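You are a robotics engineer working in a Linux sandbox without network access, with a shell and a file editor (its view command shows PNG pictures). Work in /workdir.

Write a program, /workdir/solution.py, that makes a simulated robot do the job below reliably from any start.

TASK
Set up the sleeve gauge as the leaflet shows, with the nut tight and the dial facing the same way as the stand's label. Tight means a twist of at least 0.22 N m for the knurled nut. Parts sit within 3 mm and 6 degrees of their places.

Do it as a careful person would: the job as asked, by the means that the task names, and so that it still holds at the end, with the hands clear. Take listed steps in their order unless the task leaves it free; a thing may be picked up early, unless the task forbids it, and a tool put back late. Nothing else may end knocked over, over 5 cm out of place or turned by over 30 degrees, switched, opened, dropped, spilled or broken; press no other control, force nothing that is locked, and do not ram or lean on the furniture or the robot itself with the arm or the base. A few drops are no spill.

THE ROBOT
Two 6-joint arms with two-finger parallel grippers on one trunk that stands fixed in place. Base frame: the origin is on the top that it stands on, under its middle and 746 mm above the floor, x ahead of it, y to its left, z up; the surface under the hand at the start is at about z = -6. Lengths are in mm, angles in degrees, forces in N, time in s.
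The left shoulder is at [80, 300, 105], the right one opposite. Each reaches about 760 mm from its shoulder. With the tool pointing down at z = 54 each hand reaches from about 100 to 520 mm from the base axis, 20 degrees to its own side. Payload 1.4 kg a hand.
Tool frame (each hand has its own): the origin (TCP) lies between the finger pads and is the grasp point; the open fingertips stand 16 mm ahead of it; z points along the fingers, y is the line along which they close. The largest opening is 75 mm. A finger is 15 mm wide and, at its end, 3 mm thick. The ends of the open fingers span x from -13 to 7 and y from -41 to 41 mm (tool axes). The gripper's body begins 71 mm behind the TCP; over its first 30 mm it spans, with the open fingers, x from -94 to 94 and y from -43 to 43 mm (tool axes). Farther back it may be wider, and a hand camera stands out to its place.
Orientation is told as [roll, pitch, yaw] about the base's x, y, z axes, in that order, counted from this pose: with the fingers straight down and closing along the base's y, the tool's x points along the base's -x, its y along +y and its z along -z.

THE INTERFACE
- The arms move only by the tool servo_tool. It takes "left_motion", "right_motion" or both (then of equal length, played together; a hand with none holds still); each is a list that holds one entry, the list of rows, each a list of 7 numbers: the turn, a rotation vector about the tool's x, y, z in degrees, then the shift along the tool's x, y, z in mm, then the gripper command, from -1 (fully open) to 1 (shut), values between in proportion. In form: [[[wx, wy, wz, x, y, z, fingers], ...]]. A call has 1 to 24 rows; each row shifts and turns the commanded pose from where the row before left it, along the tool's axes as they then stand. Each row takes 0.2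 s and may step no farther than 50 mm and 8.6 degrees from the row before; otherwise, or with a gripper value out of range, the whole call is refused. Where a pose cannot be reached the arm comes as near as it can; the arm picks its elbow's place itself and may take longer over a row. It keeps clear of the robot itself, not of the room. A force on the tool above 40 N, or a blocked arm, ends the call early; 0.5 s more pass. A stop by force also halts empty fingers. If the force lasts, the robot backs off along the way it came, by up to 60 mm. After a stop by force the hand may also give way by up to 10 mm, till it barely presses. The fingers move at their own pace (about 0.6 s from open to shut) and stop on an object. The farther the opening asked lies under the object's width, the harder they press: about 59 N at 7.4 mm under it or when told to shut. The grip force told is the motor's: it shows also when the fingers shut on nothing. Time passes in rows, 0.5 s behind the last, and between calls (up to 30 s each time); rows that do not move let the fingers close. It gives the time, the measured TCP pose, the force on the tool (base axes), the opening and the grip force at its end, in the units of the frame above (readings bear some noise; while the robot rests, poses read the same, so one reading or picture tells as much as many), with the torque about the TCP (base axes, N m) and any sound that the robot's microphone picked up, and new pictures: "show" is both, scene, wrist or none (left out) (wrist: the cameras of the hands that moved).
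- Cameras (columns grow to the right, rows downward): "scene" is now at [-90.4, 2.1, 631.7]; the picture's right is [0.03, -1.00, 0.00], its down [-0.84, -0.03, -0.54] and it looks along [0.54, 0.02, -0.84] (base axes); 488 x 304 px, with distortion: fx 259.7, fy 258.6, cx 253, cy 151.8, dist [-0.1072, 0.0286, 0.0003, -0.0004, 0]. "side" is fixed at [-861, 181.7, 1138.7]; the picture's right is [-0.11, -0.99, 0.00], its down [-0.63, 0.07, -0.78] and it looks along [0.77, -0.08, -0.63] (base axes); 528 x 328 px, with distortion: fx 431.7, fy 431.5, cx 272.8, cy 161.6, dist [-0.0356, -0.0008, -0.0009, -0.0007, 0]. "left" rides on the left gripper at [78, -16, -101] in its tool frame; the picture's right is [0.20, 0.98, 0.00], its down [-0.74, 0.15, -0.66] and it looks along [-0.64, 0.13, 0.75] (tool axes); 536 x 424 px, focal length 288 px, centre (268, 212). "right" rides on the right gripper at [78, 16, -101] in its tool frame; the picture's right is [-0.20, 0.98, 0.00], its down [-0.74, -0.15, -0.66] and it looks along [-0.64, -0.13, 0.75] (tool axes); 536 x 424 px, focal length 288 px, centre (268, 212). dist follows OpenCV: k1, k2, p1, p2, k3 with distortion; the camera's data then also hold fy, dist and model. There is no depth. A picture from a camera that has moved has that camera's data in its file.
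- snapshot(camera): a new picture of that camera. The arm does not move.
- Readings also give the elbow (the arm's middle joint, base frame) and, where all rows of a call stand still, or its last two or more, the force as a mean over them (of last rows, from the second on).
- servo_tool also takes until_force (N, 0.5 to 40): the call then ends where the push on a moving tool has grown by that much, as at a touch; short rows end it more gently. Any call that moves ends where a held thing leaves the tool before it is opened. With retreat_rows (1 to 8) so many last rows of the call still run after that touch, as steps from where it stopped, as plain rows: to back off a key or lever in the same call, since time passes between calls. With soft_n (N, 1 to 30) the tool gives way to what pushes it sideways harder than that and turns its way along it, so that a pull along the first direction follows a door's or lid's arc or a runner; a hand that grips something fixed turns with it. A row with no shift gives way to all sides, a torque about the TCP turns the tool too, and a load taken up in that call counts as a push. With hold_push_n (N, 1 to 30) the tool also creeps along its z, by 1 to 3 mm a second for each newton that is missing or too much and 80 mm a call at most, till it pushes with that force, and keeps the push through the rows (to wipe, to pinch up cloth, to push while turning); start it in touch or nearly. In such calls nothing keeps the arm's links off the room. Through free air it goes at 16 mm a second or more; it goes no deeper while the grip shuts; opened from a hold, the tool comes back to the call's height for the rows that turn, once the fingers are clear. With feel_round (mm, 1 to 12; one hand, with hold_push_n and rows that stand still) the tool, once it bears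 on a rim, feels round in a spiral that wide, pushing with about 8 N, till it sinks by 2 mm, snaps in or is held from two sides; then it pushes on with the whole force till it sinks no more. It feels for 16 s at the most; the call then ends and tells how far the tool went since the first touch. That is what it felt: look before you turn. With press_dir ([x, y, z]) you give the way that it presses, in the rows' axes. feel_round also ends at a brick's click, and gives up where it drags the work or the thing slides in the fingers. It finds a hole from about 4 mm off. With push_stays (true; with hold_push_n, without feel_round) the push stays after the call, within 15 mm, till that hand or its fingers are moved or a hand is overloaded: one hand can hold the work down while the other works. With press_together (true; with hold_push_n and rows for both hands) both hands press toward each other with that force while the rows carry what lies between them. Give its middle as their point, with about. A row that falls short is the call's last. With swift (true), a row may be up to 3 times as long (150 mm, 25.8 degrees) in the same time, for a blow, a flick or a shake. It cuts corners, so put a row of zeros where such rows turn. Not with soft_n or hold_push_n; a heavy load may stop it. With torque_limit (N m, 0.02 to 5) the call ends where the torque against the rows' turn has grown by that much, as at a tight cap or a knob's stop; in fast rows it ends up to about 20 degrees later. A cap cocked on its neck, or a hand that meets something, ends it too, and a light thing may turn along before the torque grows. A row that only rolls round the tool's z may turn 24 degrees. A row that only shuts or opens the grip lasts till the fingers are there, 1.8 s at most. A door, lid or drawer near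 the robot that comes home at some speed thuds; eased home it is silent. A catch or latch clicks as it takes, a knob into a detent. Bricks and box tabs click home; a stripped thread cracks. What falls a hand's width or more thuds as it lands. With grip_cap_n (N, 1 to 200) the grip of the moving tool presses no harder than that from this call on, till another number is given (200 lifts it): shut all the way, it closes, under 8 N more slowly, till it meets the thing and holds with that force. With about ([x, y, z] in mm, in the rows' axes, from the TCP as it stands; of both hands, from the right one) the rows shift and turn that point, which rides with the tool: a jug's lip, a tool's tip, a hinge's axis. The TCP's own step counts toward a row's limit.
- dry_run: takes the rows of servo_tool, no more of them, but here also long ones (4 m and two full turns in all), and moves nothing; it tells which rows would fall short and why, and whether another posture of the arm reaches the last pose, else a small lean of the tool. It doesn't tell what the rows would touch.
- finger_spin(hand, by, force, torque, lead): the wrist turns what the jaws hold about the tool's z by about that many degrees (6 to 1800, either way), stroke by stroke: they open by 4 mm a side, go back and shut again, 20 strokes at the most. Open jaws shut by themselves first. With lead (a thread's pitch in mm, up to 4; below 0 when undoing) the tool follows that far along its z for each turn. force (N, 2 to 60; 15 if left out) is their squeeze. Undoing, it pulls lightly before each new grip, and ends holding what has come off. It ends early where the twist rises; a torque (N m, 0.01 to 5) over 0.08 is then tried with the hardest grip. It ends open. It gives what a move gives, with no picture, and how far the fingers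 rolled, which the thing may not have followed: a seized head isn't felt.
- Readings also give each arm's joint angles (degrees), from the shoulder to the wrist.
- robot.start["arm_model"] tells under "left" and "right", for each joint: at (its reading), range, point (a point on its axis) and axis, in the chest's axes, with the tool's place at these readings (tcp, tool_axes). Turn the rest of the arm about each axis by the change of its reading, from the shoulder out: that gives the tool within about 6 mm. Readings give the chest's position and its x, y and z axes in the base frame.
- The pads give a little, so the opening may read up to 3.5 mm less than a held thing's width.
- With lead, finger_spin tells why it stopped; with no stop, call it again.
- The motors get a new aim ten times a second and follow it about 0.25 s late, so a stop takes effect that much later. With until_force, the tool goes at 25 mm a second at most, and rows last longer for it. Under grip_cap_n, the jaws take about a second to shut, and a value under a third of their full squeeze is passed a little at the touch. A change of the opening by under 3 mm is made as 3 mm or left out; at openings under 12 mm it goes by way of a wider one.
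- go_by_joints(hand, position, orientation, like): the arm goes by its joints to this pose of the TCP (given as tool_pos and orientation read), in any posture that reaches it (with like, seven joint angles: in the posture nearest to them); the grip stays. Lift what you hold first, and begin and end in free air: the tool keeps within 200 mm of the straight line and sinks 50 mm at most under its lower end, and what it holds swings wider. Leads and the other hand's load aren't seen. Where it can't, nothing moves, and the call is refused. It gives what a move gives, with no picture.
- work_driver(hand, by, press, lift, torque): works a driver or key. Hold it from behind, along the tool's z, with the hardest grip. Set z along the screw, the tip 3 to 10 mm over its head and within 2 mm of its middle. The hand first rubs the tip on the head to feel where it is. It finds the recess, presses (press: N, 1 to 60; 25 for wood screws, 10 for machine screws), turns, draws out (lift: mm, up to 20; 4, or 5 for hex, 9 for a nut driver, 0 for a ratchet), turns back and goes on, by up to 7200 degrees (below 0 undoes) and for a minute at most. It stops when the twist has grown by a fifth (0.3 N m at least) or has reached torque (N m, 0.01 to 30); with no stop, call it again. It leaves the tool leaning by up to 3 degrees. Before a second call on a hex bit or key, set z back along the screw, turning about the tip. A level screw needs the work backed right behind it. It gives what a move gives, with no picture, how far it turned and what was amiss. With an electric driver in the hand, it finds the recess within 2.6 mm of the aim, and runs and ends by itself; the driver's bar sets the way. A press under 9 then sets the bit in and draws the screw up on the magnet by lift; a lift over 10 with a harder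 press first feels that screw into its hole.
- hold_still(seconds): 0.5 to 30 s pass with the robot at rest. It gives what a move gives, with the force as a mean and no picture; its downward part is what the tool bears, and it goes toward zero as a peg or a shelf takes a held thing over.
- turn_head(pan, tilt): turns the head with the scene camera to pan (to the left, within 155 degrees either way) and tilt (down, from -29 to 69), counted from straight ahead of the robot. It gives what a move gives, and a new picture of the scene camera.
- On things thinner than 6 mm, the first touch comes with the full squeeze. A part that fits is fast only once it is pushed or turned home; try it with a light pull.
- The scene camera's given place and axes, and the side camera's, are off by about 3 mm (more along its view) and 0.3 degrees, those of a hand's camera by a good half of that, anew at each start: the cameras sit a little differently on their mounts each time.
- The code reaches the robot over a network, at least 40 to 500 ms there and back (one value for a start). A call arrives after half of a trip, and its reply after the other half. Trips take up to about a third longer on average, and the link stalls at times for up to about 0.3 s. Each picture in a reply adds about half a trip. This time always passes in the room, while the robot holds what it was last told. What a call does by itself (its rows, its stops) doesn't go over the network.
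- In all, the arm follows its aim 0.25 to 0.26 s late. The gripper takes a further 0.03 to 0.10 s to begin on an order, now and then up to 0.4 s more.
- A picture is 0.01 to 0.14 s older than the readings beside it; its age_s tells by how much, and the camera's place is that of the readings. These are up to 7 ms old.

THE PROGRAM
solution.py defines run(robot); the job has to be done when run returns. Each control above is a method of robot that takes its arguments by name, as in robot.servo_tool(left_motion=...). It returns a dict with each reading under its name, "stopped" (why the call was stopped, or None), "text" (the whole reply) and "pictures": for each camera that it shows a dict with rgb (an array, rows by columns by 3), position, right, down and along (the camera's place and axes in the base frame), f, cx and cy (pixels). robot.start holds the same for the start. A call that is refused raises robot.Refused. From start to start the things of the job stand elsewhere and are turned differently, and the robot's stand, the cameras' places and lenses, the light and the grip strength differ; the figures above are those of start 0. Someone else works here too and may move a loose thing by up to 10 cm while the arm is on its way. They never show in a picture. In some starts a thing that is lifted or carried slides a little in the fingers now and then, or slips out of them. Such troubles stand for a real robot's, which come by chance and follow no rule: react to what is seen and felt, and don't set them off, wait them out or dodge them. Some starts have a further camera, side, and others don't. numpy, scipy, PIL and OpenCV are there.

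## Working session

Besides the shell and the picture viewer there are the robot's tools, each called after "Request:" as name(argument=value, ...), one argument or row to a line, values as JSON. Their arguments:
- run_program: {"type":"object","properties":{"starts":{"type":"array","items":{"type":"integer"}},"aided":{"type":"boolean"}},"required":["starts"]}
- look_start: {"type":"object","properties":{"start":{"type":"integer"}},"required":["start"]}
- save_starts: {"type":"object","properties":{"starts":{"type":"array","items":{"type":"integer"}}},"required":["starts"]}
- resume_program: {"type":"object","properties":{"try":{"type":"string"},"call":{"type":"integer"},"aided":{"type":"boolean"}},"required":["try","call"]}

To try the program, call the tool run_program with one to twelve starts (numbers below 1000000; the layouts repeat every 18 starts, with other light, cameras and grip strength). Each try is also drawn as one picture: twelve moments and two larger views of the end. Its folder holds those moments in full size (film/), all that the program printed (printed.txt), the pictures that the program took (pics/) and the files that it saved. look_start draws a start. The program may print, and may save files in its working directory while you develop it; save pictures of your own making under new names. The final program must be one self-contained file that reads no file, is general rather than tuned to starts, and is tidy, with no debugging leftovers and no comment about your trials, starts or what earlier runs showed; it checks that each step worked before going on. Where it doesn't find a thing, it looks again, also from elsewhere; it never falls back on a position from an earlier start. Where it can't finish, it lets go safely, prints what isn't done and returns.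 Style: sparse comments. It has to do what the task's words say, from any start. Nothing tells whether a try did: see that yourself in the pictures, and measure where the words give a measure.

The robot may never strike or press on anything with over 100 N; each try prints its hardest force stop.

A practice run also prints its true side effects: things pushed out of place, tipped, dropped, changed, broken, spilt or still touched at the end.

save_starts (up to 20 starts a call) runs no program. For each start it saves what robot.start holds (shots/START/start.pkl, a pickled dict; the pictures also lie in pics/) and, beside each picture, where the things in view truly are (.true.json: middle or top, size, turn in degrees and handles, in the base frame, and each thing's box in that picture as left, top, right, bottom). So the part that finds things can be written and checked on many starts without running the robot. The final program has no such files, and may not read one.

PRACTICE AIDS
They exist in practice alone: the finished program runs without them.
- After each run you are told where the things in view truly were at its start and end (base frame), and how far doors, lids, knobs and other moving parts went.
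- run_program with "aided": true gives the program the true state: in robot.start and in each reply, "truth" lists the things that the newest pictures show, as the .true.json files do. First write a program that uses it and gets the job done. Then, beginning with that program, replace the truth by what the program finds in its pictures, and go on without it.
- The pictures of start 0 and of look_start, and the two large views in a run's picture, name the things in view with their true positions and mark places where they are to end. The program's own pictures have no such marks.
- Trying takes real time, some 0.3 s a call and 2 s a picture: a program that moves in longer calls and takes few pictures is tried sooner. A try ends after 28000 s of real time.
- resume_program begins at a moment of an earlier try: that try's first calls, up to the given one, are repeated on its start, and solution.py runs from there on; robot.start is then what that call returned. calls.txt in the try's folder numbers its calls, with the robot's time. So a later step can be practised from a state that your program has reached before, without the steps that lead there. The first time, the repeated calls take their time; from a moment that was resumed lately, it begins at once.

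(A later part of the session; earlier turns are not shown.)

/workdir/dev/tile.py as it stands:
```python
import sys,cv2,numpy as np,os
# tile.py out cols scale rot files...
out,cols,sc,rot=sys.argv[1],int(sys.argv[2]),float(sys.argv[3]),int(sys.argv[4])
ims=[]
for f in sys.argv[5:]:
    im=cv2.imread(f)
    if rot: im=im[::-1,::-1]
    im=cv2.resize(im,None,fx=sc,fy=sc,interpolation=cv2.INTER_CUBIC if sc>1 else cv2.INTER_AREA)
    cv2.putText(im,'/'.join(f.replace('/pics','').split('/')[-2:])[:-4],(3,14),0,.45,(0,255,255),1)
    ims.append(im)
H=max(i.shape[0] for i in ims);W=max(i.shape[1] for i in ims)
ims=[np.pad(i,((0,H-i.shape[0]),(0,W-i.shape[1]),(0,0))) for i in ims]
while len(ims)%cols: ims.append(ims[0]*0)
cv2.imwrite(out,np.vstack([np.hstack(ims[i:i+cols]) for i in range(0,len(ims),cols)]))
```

Request:
run_program(
  starts=[9001,9005,9006,9009],
)

```text
start 9001: the program ran to its end; ended at 1198 s after 815 calls; force stops 0; side effects: none; picture: runs/060_start9001/film.png
truly, at the start (base frame, mm): vee block middle [151.0, -7.0, 10.0], turned 123.0 degrees; test sleeve middle [260.0, 383.0, 24.0], turned -95.0 degrees; brass spacer middle [280.0, 213.0, 22.0], turned -66.0 degrees; gauge arm middle [144.0, -155.0, 1.0], turned 109.0 degrees; thick washer middle [355.0, -251.0, 20.0], turned -95.0 degrees; dial gauge middle [426.0, 20.0, 4.0], turned 89.0 degrees; knurled nut middle [432.0, 141.0, 4.0], turned 36.0 degrees; dial holder middle [358.0, -211.0, 10.0], turned -95.0 degrees; sleeve rest middle [260.0, 383.0, 6.0], turned -95.0 degrees; leaflet middle [622.0, 92.0, 127.0], turned -89.0 degrees
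truly, at the end (base frame, mm): vee block middle [248.0, 115.0, 32.0], turned 99.0 degrees; test sleeve middle [249.0, 115.0, 49.0], turned -81.0 degrees; brass spacer middle [260.0, 41.0, 44.0], turned -99.0 degrees; gauge arm middle [259.0, 53.0, 78.0], turned -81.0 degrees; thick washer middle [261.0, 41.0, 87.0], turned -86.0 degrees; dial gauge middle [250.0, 115.0, 107.0], turned -81.0 degrees; knurled nut middle [260.0, 40.0, 99.0], turned 56.0 degrees; sleeve rest middle [260.0, 383.0, 6.0], turned -95.0 degrees; dial holder middle [358.0, -211.0, 10.0], turned -95.0 degrees
The gauge is set up.

start 9005: the program ran to its end; ended at 1480 s after 798 calls; force stops 0; side effects: none; picture: runs/060_start9005/film.png
truly, at the start (base frame, mm): vee block middle [509.0, 55.0, 5.0], turned -145.0 degrees; test sleeve middle [286.0, 381.0, 19.0], turned -119.0 degrees; brass spacer middle [444.0, -33.0, 18.0], turned 93.0 degrees; gauge arm middle [286.0, -200.0, -4.0], turned -20.0 degrees; thick washer middle [506.0, -244.0, 15.0], turned -91.0 degrees; dial gauge middle [407.0, 186.0, -1.0], turned 155.0 degrees; knurled nut middle [386.0, -105.0, -1.0], turned 131.0 degrees; sleeve rest middle [286.0, 381.0, 1.0], turned -119.0 degrees; dial holder middle [506.0, -204.0, 5.0], turned -91.0 degrees; leaflet middle [671.0, -18.0, 123.0], turned -85.0 degrees
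truly, at the end (base frame, mm): vee block middle [321.0, 97.0, 27.0], turned -87.0 degrees; test sleeve middle [322.0, 97.0, 45.0], turned -87.0 degrees; brass spacer middle [325.0, 22.0, 40.0], turned 117.0 degrees; gauge arm middle [325.0, 35.0, 73.0], turned -88.0 degrees; thick washer middle [324.0, 22.0, 82.0], turned -77.0 degrees; dial gauge middle [322.0, 97.0, 103.0], turned -89.0 degrees; knurled nut middle [325.0, 22.0, 94.0], turned -173.0 degrees; sleeve rest middle [286.0, 381.0, 1.0], turned -119.0 degrees; dial holder middle [506.0, -204.0, 5.0], turned -91.0 degrees
The gauge is set up.

start 9006: the program ran to its end; ended at 1391 s after 772 calls; force stops 0; side effects: none; picture: runs/060_start9006/film.png
truly, at the start (base frame, mm): vee block middle [263.0, 185.0, 8.0], turned 1.0 degrees; test sleeve middle [421.0, 267.0, 21.0], turned -113.0 degrees; brass spacer middle [395.0, 139.0, 20.0], turned 1.0 degrees; gauge arm middle [447.0, -100.0, -1.0], turned -58.0 degrees; thick washer middle [354.0, -257.0, 18.0], turned -81.0 degrees; dial gauge middle [114.0, 69.0, 2.0], turned 27.0 degrees; knurled nut middle [161.0, -20.0, 2.0], turned 86.0 degrees; sleeve rest middle [421.0, 267.0, 4.0], turned -113.0 degrees; dial holder middle [347.0, -217.0, 8.0], turned -81.0 degrees; leaflet middle [646.0, -9.0, 125.0], turned -69.0 degrees
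truly, at the end (base frame, mm): vee block middle [278.0, 62.0, 30.0], turned 101.0 degrees; test sleeve middle [278.0, 62.0, 47.0], turned -79.0 degrees; brass spacer middle [293.0, -11.0, 42.0], turned -37.0 degrees; gauge arm middle [291.0, 1.0, 76.0], turned -78.0 degrees; thick washer middle [294.0, -11.0, 85.0], turned -66.0 degrees; dial gauge middle [278.0, 63.0, 105.0], turned -78.0 degrees; knurled nut middle [293.0, -11.0, 97.0], turned 153.0 degrees; dial holder middle [347.0, -217.0, 8.0], turned -81.0 degrees; sleeve rest middle [421.0, 267.0, 4.0], turned -113.0 degrees
The gauge is set up.

start 9009: the program ran to its end; ended at 1862 s after 1042 calls; force stops 0; side effects: none; picture: runs/060_start9009/film.png
truly, at the start (base frame, mm): vee block middle [468.0, 293.0, 11.0], turned -178.0 degrees; test sleeve middle [310.0, 213.0, 25.0], turned -85.0 degrees; brass spacer middle [215.0, 87.0, 24.0], turned 109.0 degrees; gauge arm middle [250.0, -194.0, 2.0], turned -101.0 degrees; thick washer middle [402.0, -336.0, 21.0], turned -88.0 degrees; dial gauge middle [504.0, -88.0, 5.0], turned 94.0 degrees; knurled nut middle [475.0, 46.0, 5.0], turned 112.0 degrees; dial holder middle [400.0, -296.0, 11.0], turned -88.0 degrees; sleeve rest middle [310.0, 213.0, 7.0], turned -85.0 degrees; leaflet middle [704.0, 26.0, 129.0], turned -76.0 degrees
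truly, at the end (base frame, mm): vee block middle [326.0, 35.0, 33.0], turned -78.0 degrees; test sleeve middle [326.0, 35.0, 51.0], turned -78.0 degrees; brass spacer middle [340.0, -37.0, 46.0], turned 60.0 degrees; gauge arm middle [339.0, -25.0, 79.0], turned -79.0 degrees; thick washer middle [341.0, -37.0, 88.0], turned -1.0 degrees; dial gauge middle [326.0, 35.0, 109.0], turned -78.0 degrees; knurled nut middle [341.0, -38.0, 100.0], turned 101.0 degrees; sleeve rest middle [362.0, 235.0, 7.0], turned -125.0 degrees; dial holder middle [400.0, -296.0, 11.0], turned -88.0 degrees
Setback: the right arm stopped in row 6 (right hand): the held thing left the tool; the commanded pose is now the measured one
Setback: the left arm stopped in row 6 (left hand): the held thing left the tool; the commanded pose is now the measured one
The gauge is set up.
```

Request:
run_program(
  starts=[9010,9014,9015,9016],
)

```text
start 9010: the program ran to its end; ended at 1496 s after 853 calls; force stops 0; side effects: none; picture: runs/061_start9010/film.png
truly, at the start (base frame, mm): vee block middle [443.0, 160.0, 14.0], turned 61.0 degrees; test sleeve middle [219.0, 170.0, 27.0], turned -79.0 degrees; brass spacer middle [439.0, 16.0, 26.0], turned -148.0 degrees; gauge arm middle [126.0, 24.0, 5.0], turned -64.0 degrees; thick washer middle [525.0, -270.0, 24.0], turned -83.0 degrees; dial gauge middle [359.0, -189.0, 8.0], turned -60.0 degrees; knurled nut middle [334.0, 137.0, 8.0], turned 21.0 degrees; dial holder middle [520.0, -230.0, 14.0], turned -83.0 degrees; sleeve rest middle [219.0, 170.0, 10.0], turned -79.0 degrees; leaflet middle [668.0, 18.0, 131.0], turned -80.0 degrees
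truly, at the end (base frame, mm): vee block middle [302.0, 48.0, 36.0], turned 95.0 degrees; test sleeve middle [303.0, 48.0, 53.0], turned -85.0 degrees; brass spacer middle [309.0, -26.0, 48.0], turned -135.0 degrees; gauge arm middle [308.0, -13.0, 82.0], turned -85.0 degrees; thick washer middle [310.0, -26.0, 90.0], turned -25.0 degrees; dial gauge middle [302.0, 49.0, 111.0], turned -84.0 degrees; knurled nut middle [309.0, -26.0, 102.0], turned 93.0 degrees; sleeve rest middle [218.0, 170.0, 10.0], turned -78.0 degrees; dial holder middle [520.0, -230.0, 14.0], turned -83.0 degrees
The gauge is set up.

start 9014: the program ran to its end; ended at 1238 s after 804 calls; force stops 0; side effects: none; picture: runs/061_start9014/film.png
truly, at the start (base frame, mm): vee block middle [202.0, -180.0, 15.0], turned -15.0 degrees; test sleeve middle [545.0, 90.0, 29.0], turned -75.0 degrees; brass spacer middle [287.0, 39.0, 27.0], turned -87.0 degrees; gauge arm middle [254.0, -422.0, 6.0], turned -14.0 degrees; thick washer middle [469.0, -391.0, 25.0], turned -74.0 degrees; dial gauge middle [98.0, -163.0, 9.0], turned -142.0 degrees; knurled nut middle [419.0, -204.0, 9.0], turned -74.0 degrees; sleeve rest middle [545.0, 90.0, 11.0], turned -75.0 degrees; dial holder middle [458.0, -353.0, 15.0], turned -74.0 degrees
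truly, at the end (base frame, mm): vee block middle [325.0, -111.0, 37.0], turned -101.0 degrees; test sleeve middle [324.0, -111.0, 55.0], turned -101.0 degrees; brass spacer middle [310.0, -184.0, 49.0], turned -105.0 degrees; gauge arm middle [313.0, -172.0, 83.0], turned -101.0 degrees; thick washer middle [310.0, -184.0, 92.0], turned 71.0 degrees; dial gauge middle [324.0, -111.0, 112.0], turned -99.0 degrees; knurled nut middle [310.0, -184.0, 104.0], turned -70.0 degrees; dial holder middle [458.0, -353.0, 15.0], turned -75.0 degrees
The gauge is set up.

start 9015: the program ran to its end; ended at 1896 s after 1172 calls; force stops 0; side effects: none; picture: runs/061_start9015/film.png
truly, at the start (base frame, mm): vee block middle [394.0, 293.0, 13.0], turned 89.0 degrees; test sleeve middle [411.0, 366.0, 27.0], turned -108.0 degrees; brass spacer middle [471.0, 466.0, 26.0], turned 173.0 degrees; gauge arm middle [171.0, -113.0, 4.0], turned -71.0 degrees; thick washer middle [429.0, -152.0, 23.0], turned -94.0 degrees; dial gauge middle [204.0, 70.0, 7.0], turned -53.0 degrees; knurled nut middle [235.0, 187.0, 7.0], turned 144.0 degrees; sleeve rest middle [411.0, 366.0, 9.0], turned -108.0 degrees; dial holder middle [432.0, -112.0, 13.0], turned -94.0 degrees; leaflet middle [725.0, 145.0, 131.0], turned -96.0 degrees
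truly, at the end (base frame, mm): vee block middle [368.0, 164.0, 35.0], turned 75.0 degrees; test sleeve middle [368.0, 164.0, 53.0], turned -105.0 degrees; brass spacer middle [350.0, 92.0, 48.0], turned 59.0 degrees; gauge arm middle [353.0, 104.0, 81.0], turned -105.0 degrees; thick washer middle [350.0, 92.0, 90.0], turned -121.0 degrees; dial gauge middle [369.0, 165.0, 110.0], turned -103.0 degrees; knurled nut middle [350.0, 92.0, 102.0], turned 163.0 degrees; sleeve rest middle [411.0, 366.0, 9.0], turned -108.0 degrees; dial holder middle [432.0, -112.0, 13.0], turned -94.0 degrees
Setback: the washer does not go in
The gauge is set up.

start 9016: the program ran to its end; ended at 1467 s after 832 calls; force stops 0; side effects: none; picture: runs/061_start9016/film.png
truly, at the start (base frame, mm): vee block middle [352.0, 193.0, 12.0], turned 161.0 degrees; test sleeve middle [532.0, 256.0, 26.0], turned -72.0 degrees; brass spacer middle [267.0, 165.0, 25.0], turned 102.0 degrees; gauge arm middle [295.0, -221.0, 3.0], turned -87.0 degrees; thick washer middle [424.0, -229.0, 22.0], turned -103.0 degrees; dial gauge middle [494.0, 95.0, 6.0], turned -121.0 degrees; knurled nut middle [189.0, 4.0, 6.0], turned 99.0 degrees; dial holder middle [433.0, -190.0, 12.0], turned -103.0 degrees; sleeve rest middle [532.0, 256.0, 8.0], turned -72.0 degrees; leaflet middle [647.0, -156.0, 130.0], turned -106.0 degrees
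truly, at the end (base frame, mm): vee block middle [328.0, 57.0, 34.0], turned 75.0 degrees; test sleeve middle [328.0, 57.0, 52.0], turned -105.0 degrees; brass spacer middle [309.0, -16.0, 47.0], turned 94.0 degrees; gauge arm middle [312.0, -4.0, 80.0], turned -105.0 degrees; thick washer middle [310.0, -16.0, 89.0], turned -89.0 degrees; dial gauge middle [329.0, 57.0, 110.0], turned -105.0 degrees; knurled nut middle [309.0, -16.0, 101.0], turned 138.0 degrees; dial holder middle [433.0, -190.0, 12.0], turned -103.0 degrees; sleeve rest middle [532.0, 257.0, 8.0], turned -72.0 degrees
Setback: the vee block is not where it was seen
The gauge is set up.
```

```bash
cd /workdir; F=""; for r in 058_start1803 059_start5417 058_start1813 059_start5400; do F="$F runs/$r/pics/$(ls runs/$r/pics | grep png | sort -n | tail -1)"; done; python dev/tile.py v/a.png 2 1.3 0 $F; cmp solution.py dev/final_058.py && echo same
```

```text
same
```

View /workdir/v/a.png

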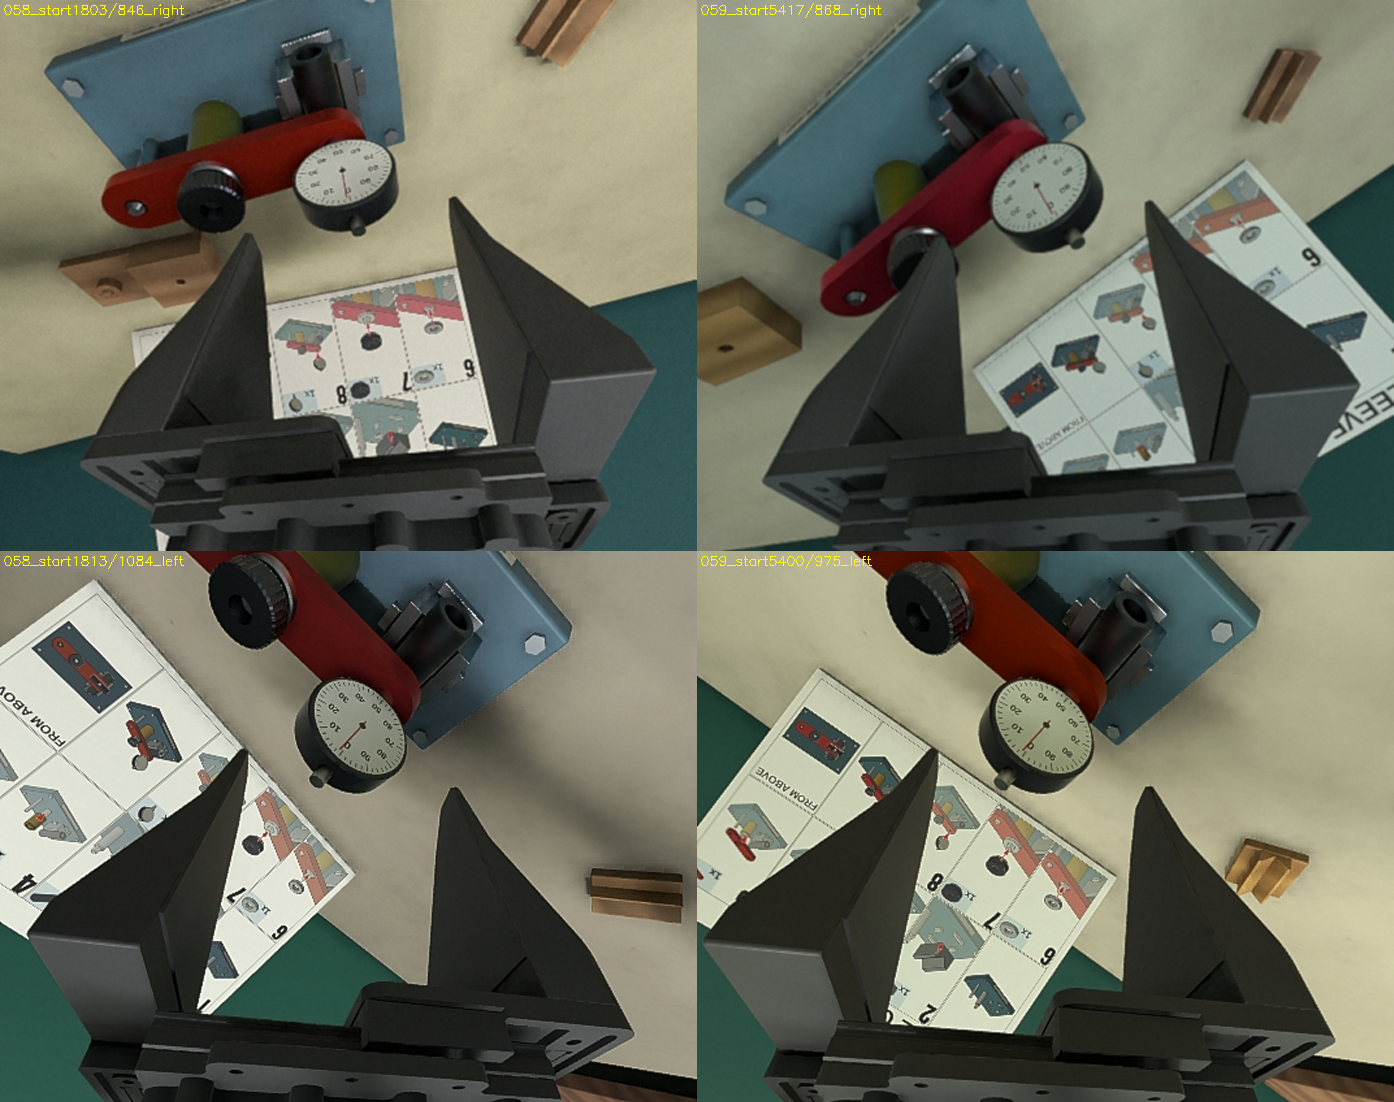

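```bash
cd /workdir && cmp solution.py dev/final_058.py && echo same && ls runs | tail -20 && ls runs/060_start9009 runs/060_start9009/film && cat runs/060_start9009/printed.txt && wc -l runs/060_start9009/calls.txt && ls runs/060_start9009/pics | wc -l
```

```text
same
056_start81008
057_start360013
058_start1803
058_start1804
058_start1807
058_start1811
058_start1813
059_start5400
059_start5402
059_start5408
059_start5412
059_start5417
060_start9001
060_start9005
060_start9006
060_start9009
061_start9010
061_start9014
061_start9015
061_start9016
runs/060_start9009:
calls.txt
film
film.png
pics
printed.txt
solution.py

runs/060_start9009/film:
00_0s.png
01_49s.png
02_118s.png
03_196s.png
04_305s.png
05_465s.png
06_654s.png
07_850s.png
08_1046s.png
09_1289s.png
10_1591s.png
11_1862s.png
Setback: the right arm stopped in row 6 (right hand): the held thing left the tool; the commanded pose is now the measured one
Setback: the left arm stopped in row 6 (left hand): the held thing left the tool; the commanded pose is now the measured one
The gauge is set up.
1042 runs/060_start9009/calls.txt
284
```

View /workdir/runs/060_start9009/film.png

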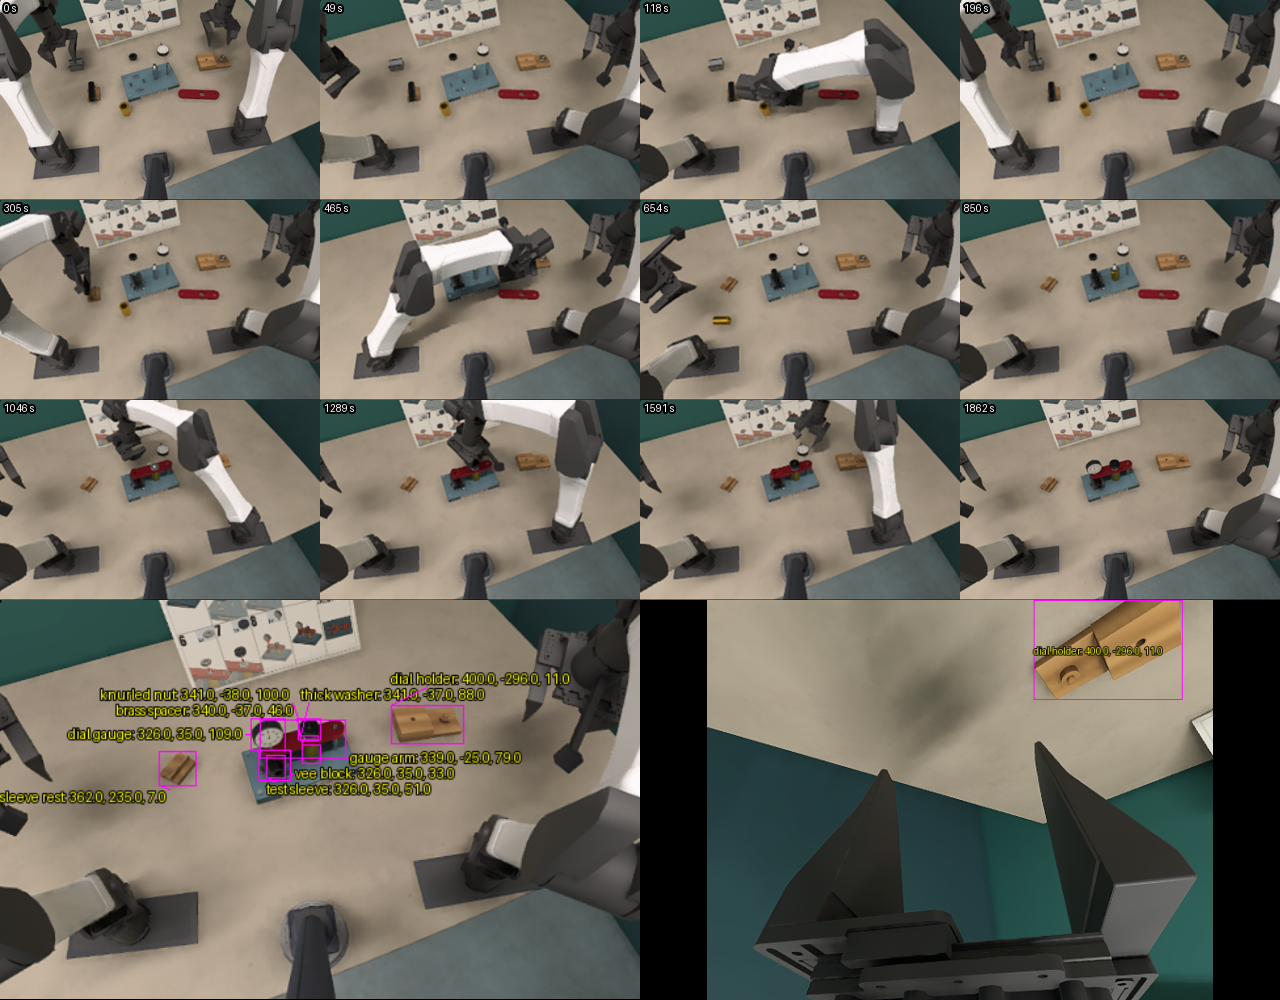

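```bash
cd /workdir && head -c 600 runs/060_start9009/calls.txt; echo; cat dev/q.py; ls runs/060_start9009/pics | head -130 | tr '\n' ' '
```

```text
1 4.4 s servo_tool
2 5.5 s go_by_joints
3 9.5 s servo_tool
4 10.6 s go_by_joints
5 11.1 s dry_run
6 13.9 s servo_tool
7 15.0 s servo_tool
8 15.5 s dry_run
9 18.4 s servo_tool
10 19.4 s servo_tool
11 20.0 s dry_run
12 21.8 s servo_tool
13 22.8 s servo_tool
14 23.4 s dry_run
15 27.8 s servo_tool
16 32.3 s servo_tool
17 33.3 s servo_tool
18 34.0 s dry_run
19 36.0 s servo_tool
20 37.0 s servo_tool
21 37.8 s dry_run
22 39.6 s servo_tool
23 40.6 s servo_tool
24 41.4 s dry_run
25 43.2 s servo_tool
26 44.2 s servo_tool
27 45.0 s dry_run
28 48.6 s servo_tool
29 52.3 s servo_tool
30 53.3 s go_by_joints

"q.py RUN from to : compact call list"
import sys,pickle,glob,numpy as np
np.set_printoptions(precision=1,suppress=True,linewidth=200)
L,start,_=pickle.load(open(glob.glob('/workdir/runs/'+sys.argv[1])[0]+'/log.pkl','rb'))
a=list(map(int,sys.argv[2:]))
for lo,hi in zip(a[::2],a[1::2]):
  for i in range(lo-1,hi):
    n,k,c=L[i]
    h='left' if 'left_motion' in k or k.get('hand')=='left' else 'right'
    rows=np.array(k[h+'_motion'][0]) if h+'_motion' in k else np.zeros((1,7))
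    if n=='dry_run': print(i+1,n,c['text'][:100]);continue
    print(i+1,n[:5],h[0],len(rows),rows[:,:6].sum(0),f'g{37.5*(1-rows[-1,6]):.0f}',f"t{c['clock']}",np.array(c[h+'_tool_pos']),'w',c[h+'_gripper_width'],'gf',c[h+'_gripper_force'],'F',np.array(c[h+'_force']),'Mz',c[h+'_moment'][2],(c['stopped'] or '')[:50])
  print()
000_left.json 000_left.png 000_right.json 000_right.png 000_scene.json 000_scene.png 009_left.json 009_left.png 013_left.json 013_left.png 016_left.json 016_left.png 022_left.json 022_left.png 025_left.json 025_left.png 029_left.json 029_left.png 033_left.json 033_left.png 042_right.json 042_right.png 046_right.json 046_right.png 049_right.json 049_right.png 055_right.json 055_right.png 058_right.json 058_right.png 062_right.json 062_right.png 066_right.json 066_right.png 070_right.json 070_right.png 074_right.json 074_right.png 079_right.json 079_right.png 087_left.json 087_left.png 090_left.json 090_left.png 095_left.json 095_left.png 1000_right.json 1000_right.png 1004_right.json 1004_right.png 1018_left.json 1018_left.png 1020_left.json 1020_left.png 102_right.json 102_right.png 1034_left.json 1034_left.png 1038_left.json 1038_left.png 1041_left.json 1041_left.png 1051_left.json 1051_left.png 1053_left.json 1053_left.png 1059_left.json 1059_left.png 1063_left.json 1063_left.png 1069_left.json 1069_left.png 107_right.json 107_right.png 1091_left.json 1091_left.png 1095_left.json 1095_left.png 1099_left.json 1099_left.png 1102_left.json 1102_left.png 114_left.json 114_left.png 119_left.json 119_left.png 128_left.json 128_left.png 130_left.json 130_left.png 136_left.json 136_left.png 141_left.json 141_left.png 148_left.json 148_left.png 166_left.json 166_left.png 171_left.json 171_left.png 175_left.json 175_left.png 179_left.json 179_left.png 188_left.json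 188_left.png 190_left.json 190_left.png 198_left.json 198_left.png 201_left.json 201_left.png 208_left.json 208_left.png 230_left.json 230_left.png 236_left.json 236_left.png 239_left.json 239_left.png 243_left.json 243_left.png 256_right.json 256_right.png 258_right.json 258_right.png 265_right.json 265_right.png 277_right.json 277_right.png 
```

```bash
cd /workdir && awk '$2>290 && $2<680' runs/060_start9009/calls.txt | grep -v dry_run | awk '{printf "%s:%s:%s ", $1,$2,substr($4,1,2)}'; echo; ls runs/060_start9009/pics/*.png | xargs -n1 basename | sort -n | tr '\n' ' '; cat runs/060_start9009/pics/256_right.json; cat dev/tile.py
```

```text
156:292.6:se 157:293.6:se 158:295.4:se 159:296.4:se 160:298.1:se 161:299.4:se 162:300.6:se 163:302.2:se 165:304.5:se 166:305.6:se 168:309.2:se 169:310.2:se 170:313.4:se 171:314.8:se 172:316.2:se 173:317.7:se 174:319.0:se 175:320.0:se 176:321.0:se 177:323.6:se 178:324.8:se 179:326.1:se 180:327.5:se 181:328.7:se 182:329.9:se 183:331.2:se 184:332.6:se 185:334.1:se 186:335.1:se 187:336.5:se 188:337.5:se 189:339.0:se 190:340.2:se 191:341.2:se 192:342.3:se 193:343.9:se 195:346.2:se 196:347.2:se 198:352.5:se 199:356.1:se 200:357.7:se 201:358.7:se 203:362.1:se 204:363.1:se 206:367.5:se 207:370.9:se 208:371.9:se 210:377.3:se 211:378.3:go 212:379.9:se 218:386.8:se 219:391.4:se 220:392.5:se 221:394.5:se 222:395.5:se 223:397.3:se 224:398.3:se 225:399.9:se 227:402.3:se 228:403.3:se 230:406.8:se 231:407.9:go 232:409.1:se 234:411.3:se 235:412.3:go 237:417.2:se 238:419.1:se 239:420.1:se 241:424.0:se 242:425.0:se 244:430.1:se 245:433.9:se 246:435.0:go 248:440.7:se 249:441.7:se 251:450.6:se 252:451.6:se 254:457.8:se 255:458.8:se 257:463.7:se 258:464.7:se 260:470.3:se 261:475.1:se 262:476.1:go 264:481.2:se 265:482.2:se 267:486.8:se 268:487.8:se 270:499.1:se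 271:500.3:se 273:505.7:se 274:510.4:se 275:511.4:go 277:516.8:se 278:517.9:se 280:523.1:se 281:524.1:se 283:533.2:se 284:534.2:se 286:539.4:se 287:543.6:se 288:544.7:se 290:548.6:se 291:549.6:se 293:559.0:se 294:562.6:se 295:563.7:se 297:567.1:se 298:568.1:se 300:570.7:se 301:571.8:se 303:576.9:se 304:581.3:se 305:582.3:se 307:584.9:se 308:585.9:se 310:588.5:se 311:589.5:se 313:591.9:se 314:592.9:se 316:597.4:se 317:601.1:se 318:602.1:go 320:605.4:se 321:606.5:se 323:609.9:se 324:611.0:se 326:613.5:se 327:614.5:se 329:619.7:se 330:624.2:se 331:625.2:se 333:627.9:se 334:628.9:se 336:631.3:se 337:632.3:se 339:634.7:se 340:635.8:se 342:640.9:se 343:644.5:se 344:645.7:go 346:651.0:se 347:652.0:se 349:659.4:se 350:660.4:se 352:664.9:se 353:668.6:se 354:669.6:se 356:675.8:se 
000_left.png 000_right.png 000_scene.png 009_left.png 013_left.png 016_left.png 022_left.png 025_left.png 029_left.png 033_left.png 042_right.png 046_right.png 049_right.png 055_right.png 058_right.png 062_right.png 066_right.png 070_right.png 074_right.png 079_right.png 087_left.png 090_left.png 095_left.png 102_right.png 107_right.png 114_left.png 119_left.png 128_left.png 130_left.png 136_left.png 141_left.png 148_left.png 166_left.png 171_left.png 175_left.png 179_left.png 188_left.png 190_left.png 198_left.png 201_left.png 208_left.png 230_left.png 236_left.png 239_left.png 243_left.png 256_right.png 258_right.png 265_right.png 277_right.png 280_right.png 287_left.png 291_left.png 294_left.png 297_left.png 305_right.png 308_right.png 312_right.png 319_left.png 323_left.png 326_left.png 330_left.png 333_left.png 338_left.png 341_left.png 344_left.png 348_left.png 352_left.png 355_left.png 358_left.png 365_right.png 368_right.png 371_right.png 376_right.png 379_right.png 382_right.png 385_right.png 392_left.png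 396_left.png 400_left.png 404_left.png 414_left.png 416_left.png 423_left.png 427_left.png 432_left.png 483_left.png 488_left.png 490_left.png 494_left.png 497_left.png 501_left.png 514_right.png 516_right.png 523_right.png 526_right.png 533_right.png 555_right.png 560_right.png 563_right.png 567_right.png 576_right.png 578_right.png 586_right.png 589_right.png 598_right.png 623_right.png 627_right.png 630_right.png 633_right.png 637_right.png 641_right.png 652_left.png 654_left.png 660_left.png 663_left.png 669_left.png 941_right.png 946_right.png 947_right.png 951_right.png 954_right.png 958_right.png 967_right.png 969_right.png 981_right.png 984_right.png 1000_right.png 1004_right.png 1018_left.png 1020_left.png 1034_left.png 1038_left.png 1041_left.png 1051_left.png 1053_left.png 1059_left.png 1063_left.png 1069_left.png 1091_left.png 1095_left.png 1099_left.png 1102_left.png {"position": [264.5, 53.4, 222.0], "right": [-0.3949, -0.9162, -0.068], "down": [-0.8149, 0.3152, 0.4864], "along": [-0.4242, 0.2475, -0.8711], "f": 288.5, "cx": 268.0, "cy": 212.0, "age_s": 0.03}import sys,cv2,numpy as np,os
# tile.py out cols scale rot files...
out,cols,sc,rot=sys.argv[1],int(sys.argv[2]),float(sys.argv[3]),int(sys.argv[4])
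ims=[]
for f in sys.argv[5:]:
    im=cv2.imread(f)
    if rot: im=im[::-1,::-1]
    im=cv2.resize(im,None,fx=sc,fy=sc,interpolation=cv2.INTER_CUBIC if sc>1 else cv2.INTER_AREA)
    cv2.putText(im,'/'.join(f.replace('/pics','').split('/')[-2:])[:-4],(3,14),0,.45,(0,255,255),1)
    ims.append(im)
H=max(i.shape[0] for i in ims);W=max(i.shape[1] for i in ims)
ims=[np.pad(i,((0,H-i.shape[0]),(0,W-i.shape[1]),(0,0))) for i in ims]
while len(ims)%cols: ims.append(ims[0]*0)
cv2.imwrite(out,np.vstack([np.hstack(ims[i:i+cols]) for i in range(0,len(ims),cols)]))
```

```bash
cd /workdir && F=$(ls runs/060_start9009/pics/*.png | awk -F/ '{split($4,a,"_"); if (a[1]+0>=171 && a[1]+0<=400) print a[1]+0, $0}' | sort -n | cut -d' ' -f2); echo $F | wc -w; python dev/tile.py v/r9009.png 6 0.5 0 $F
```

```text
46
```

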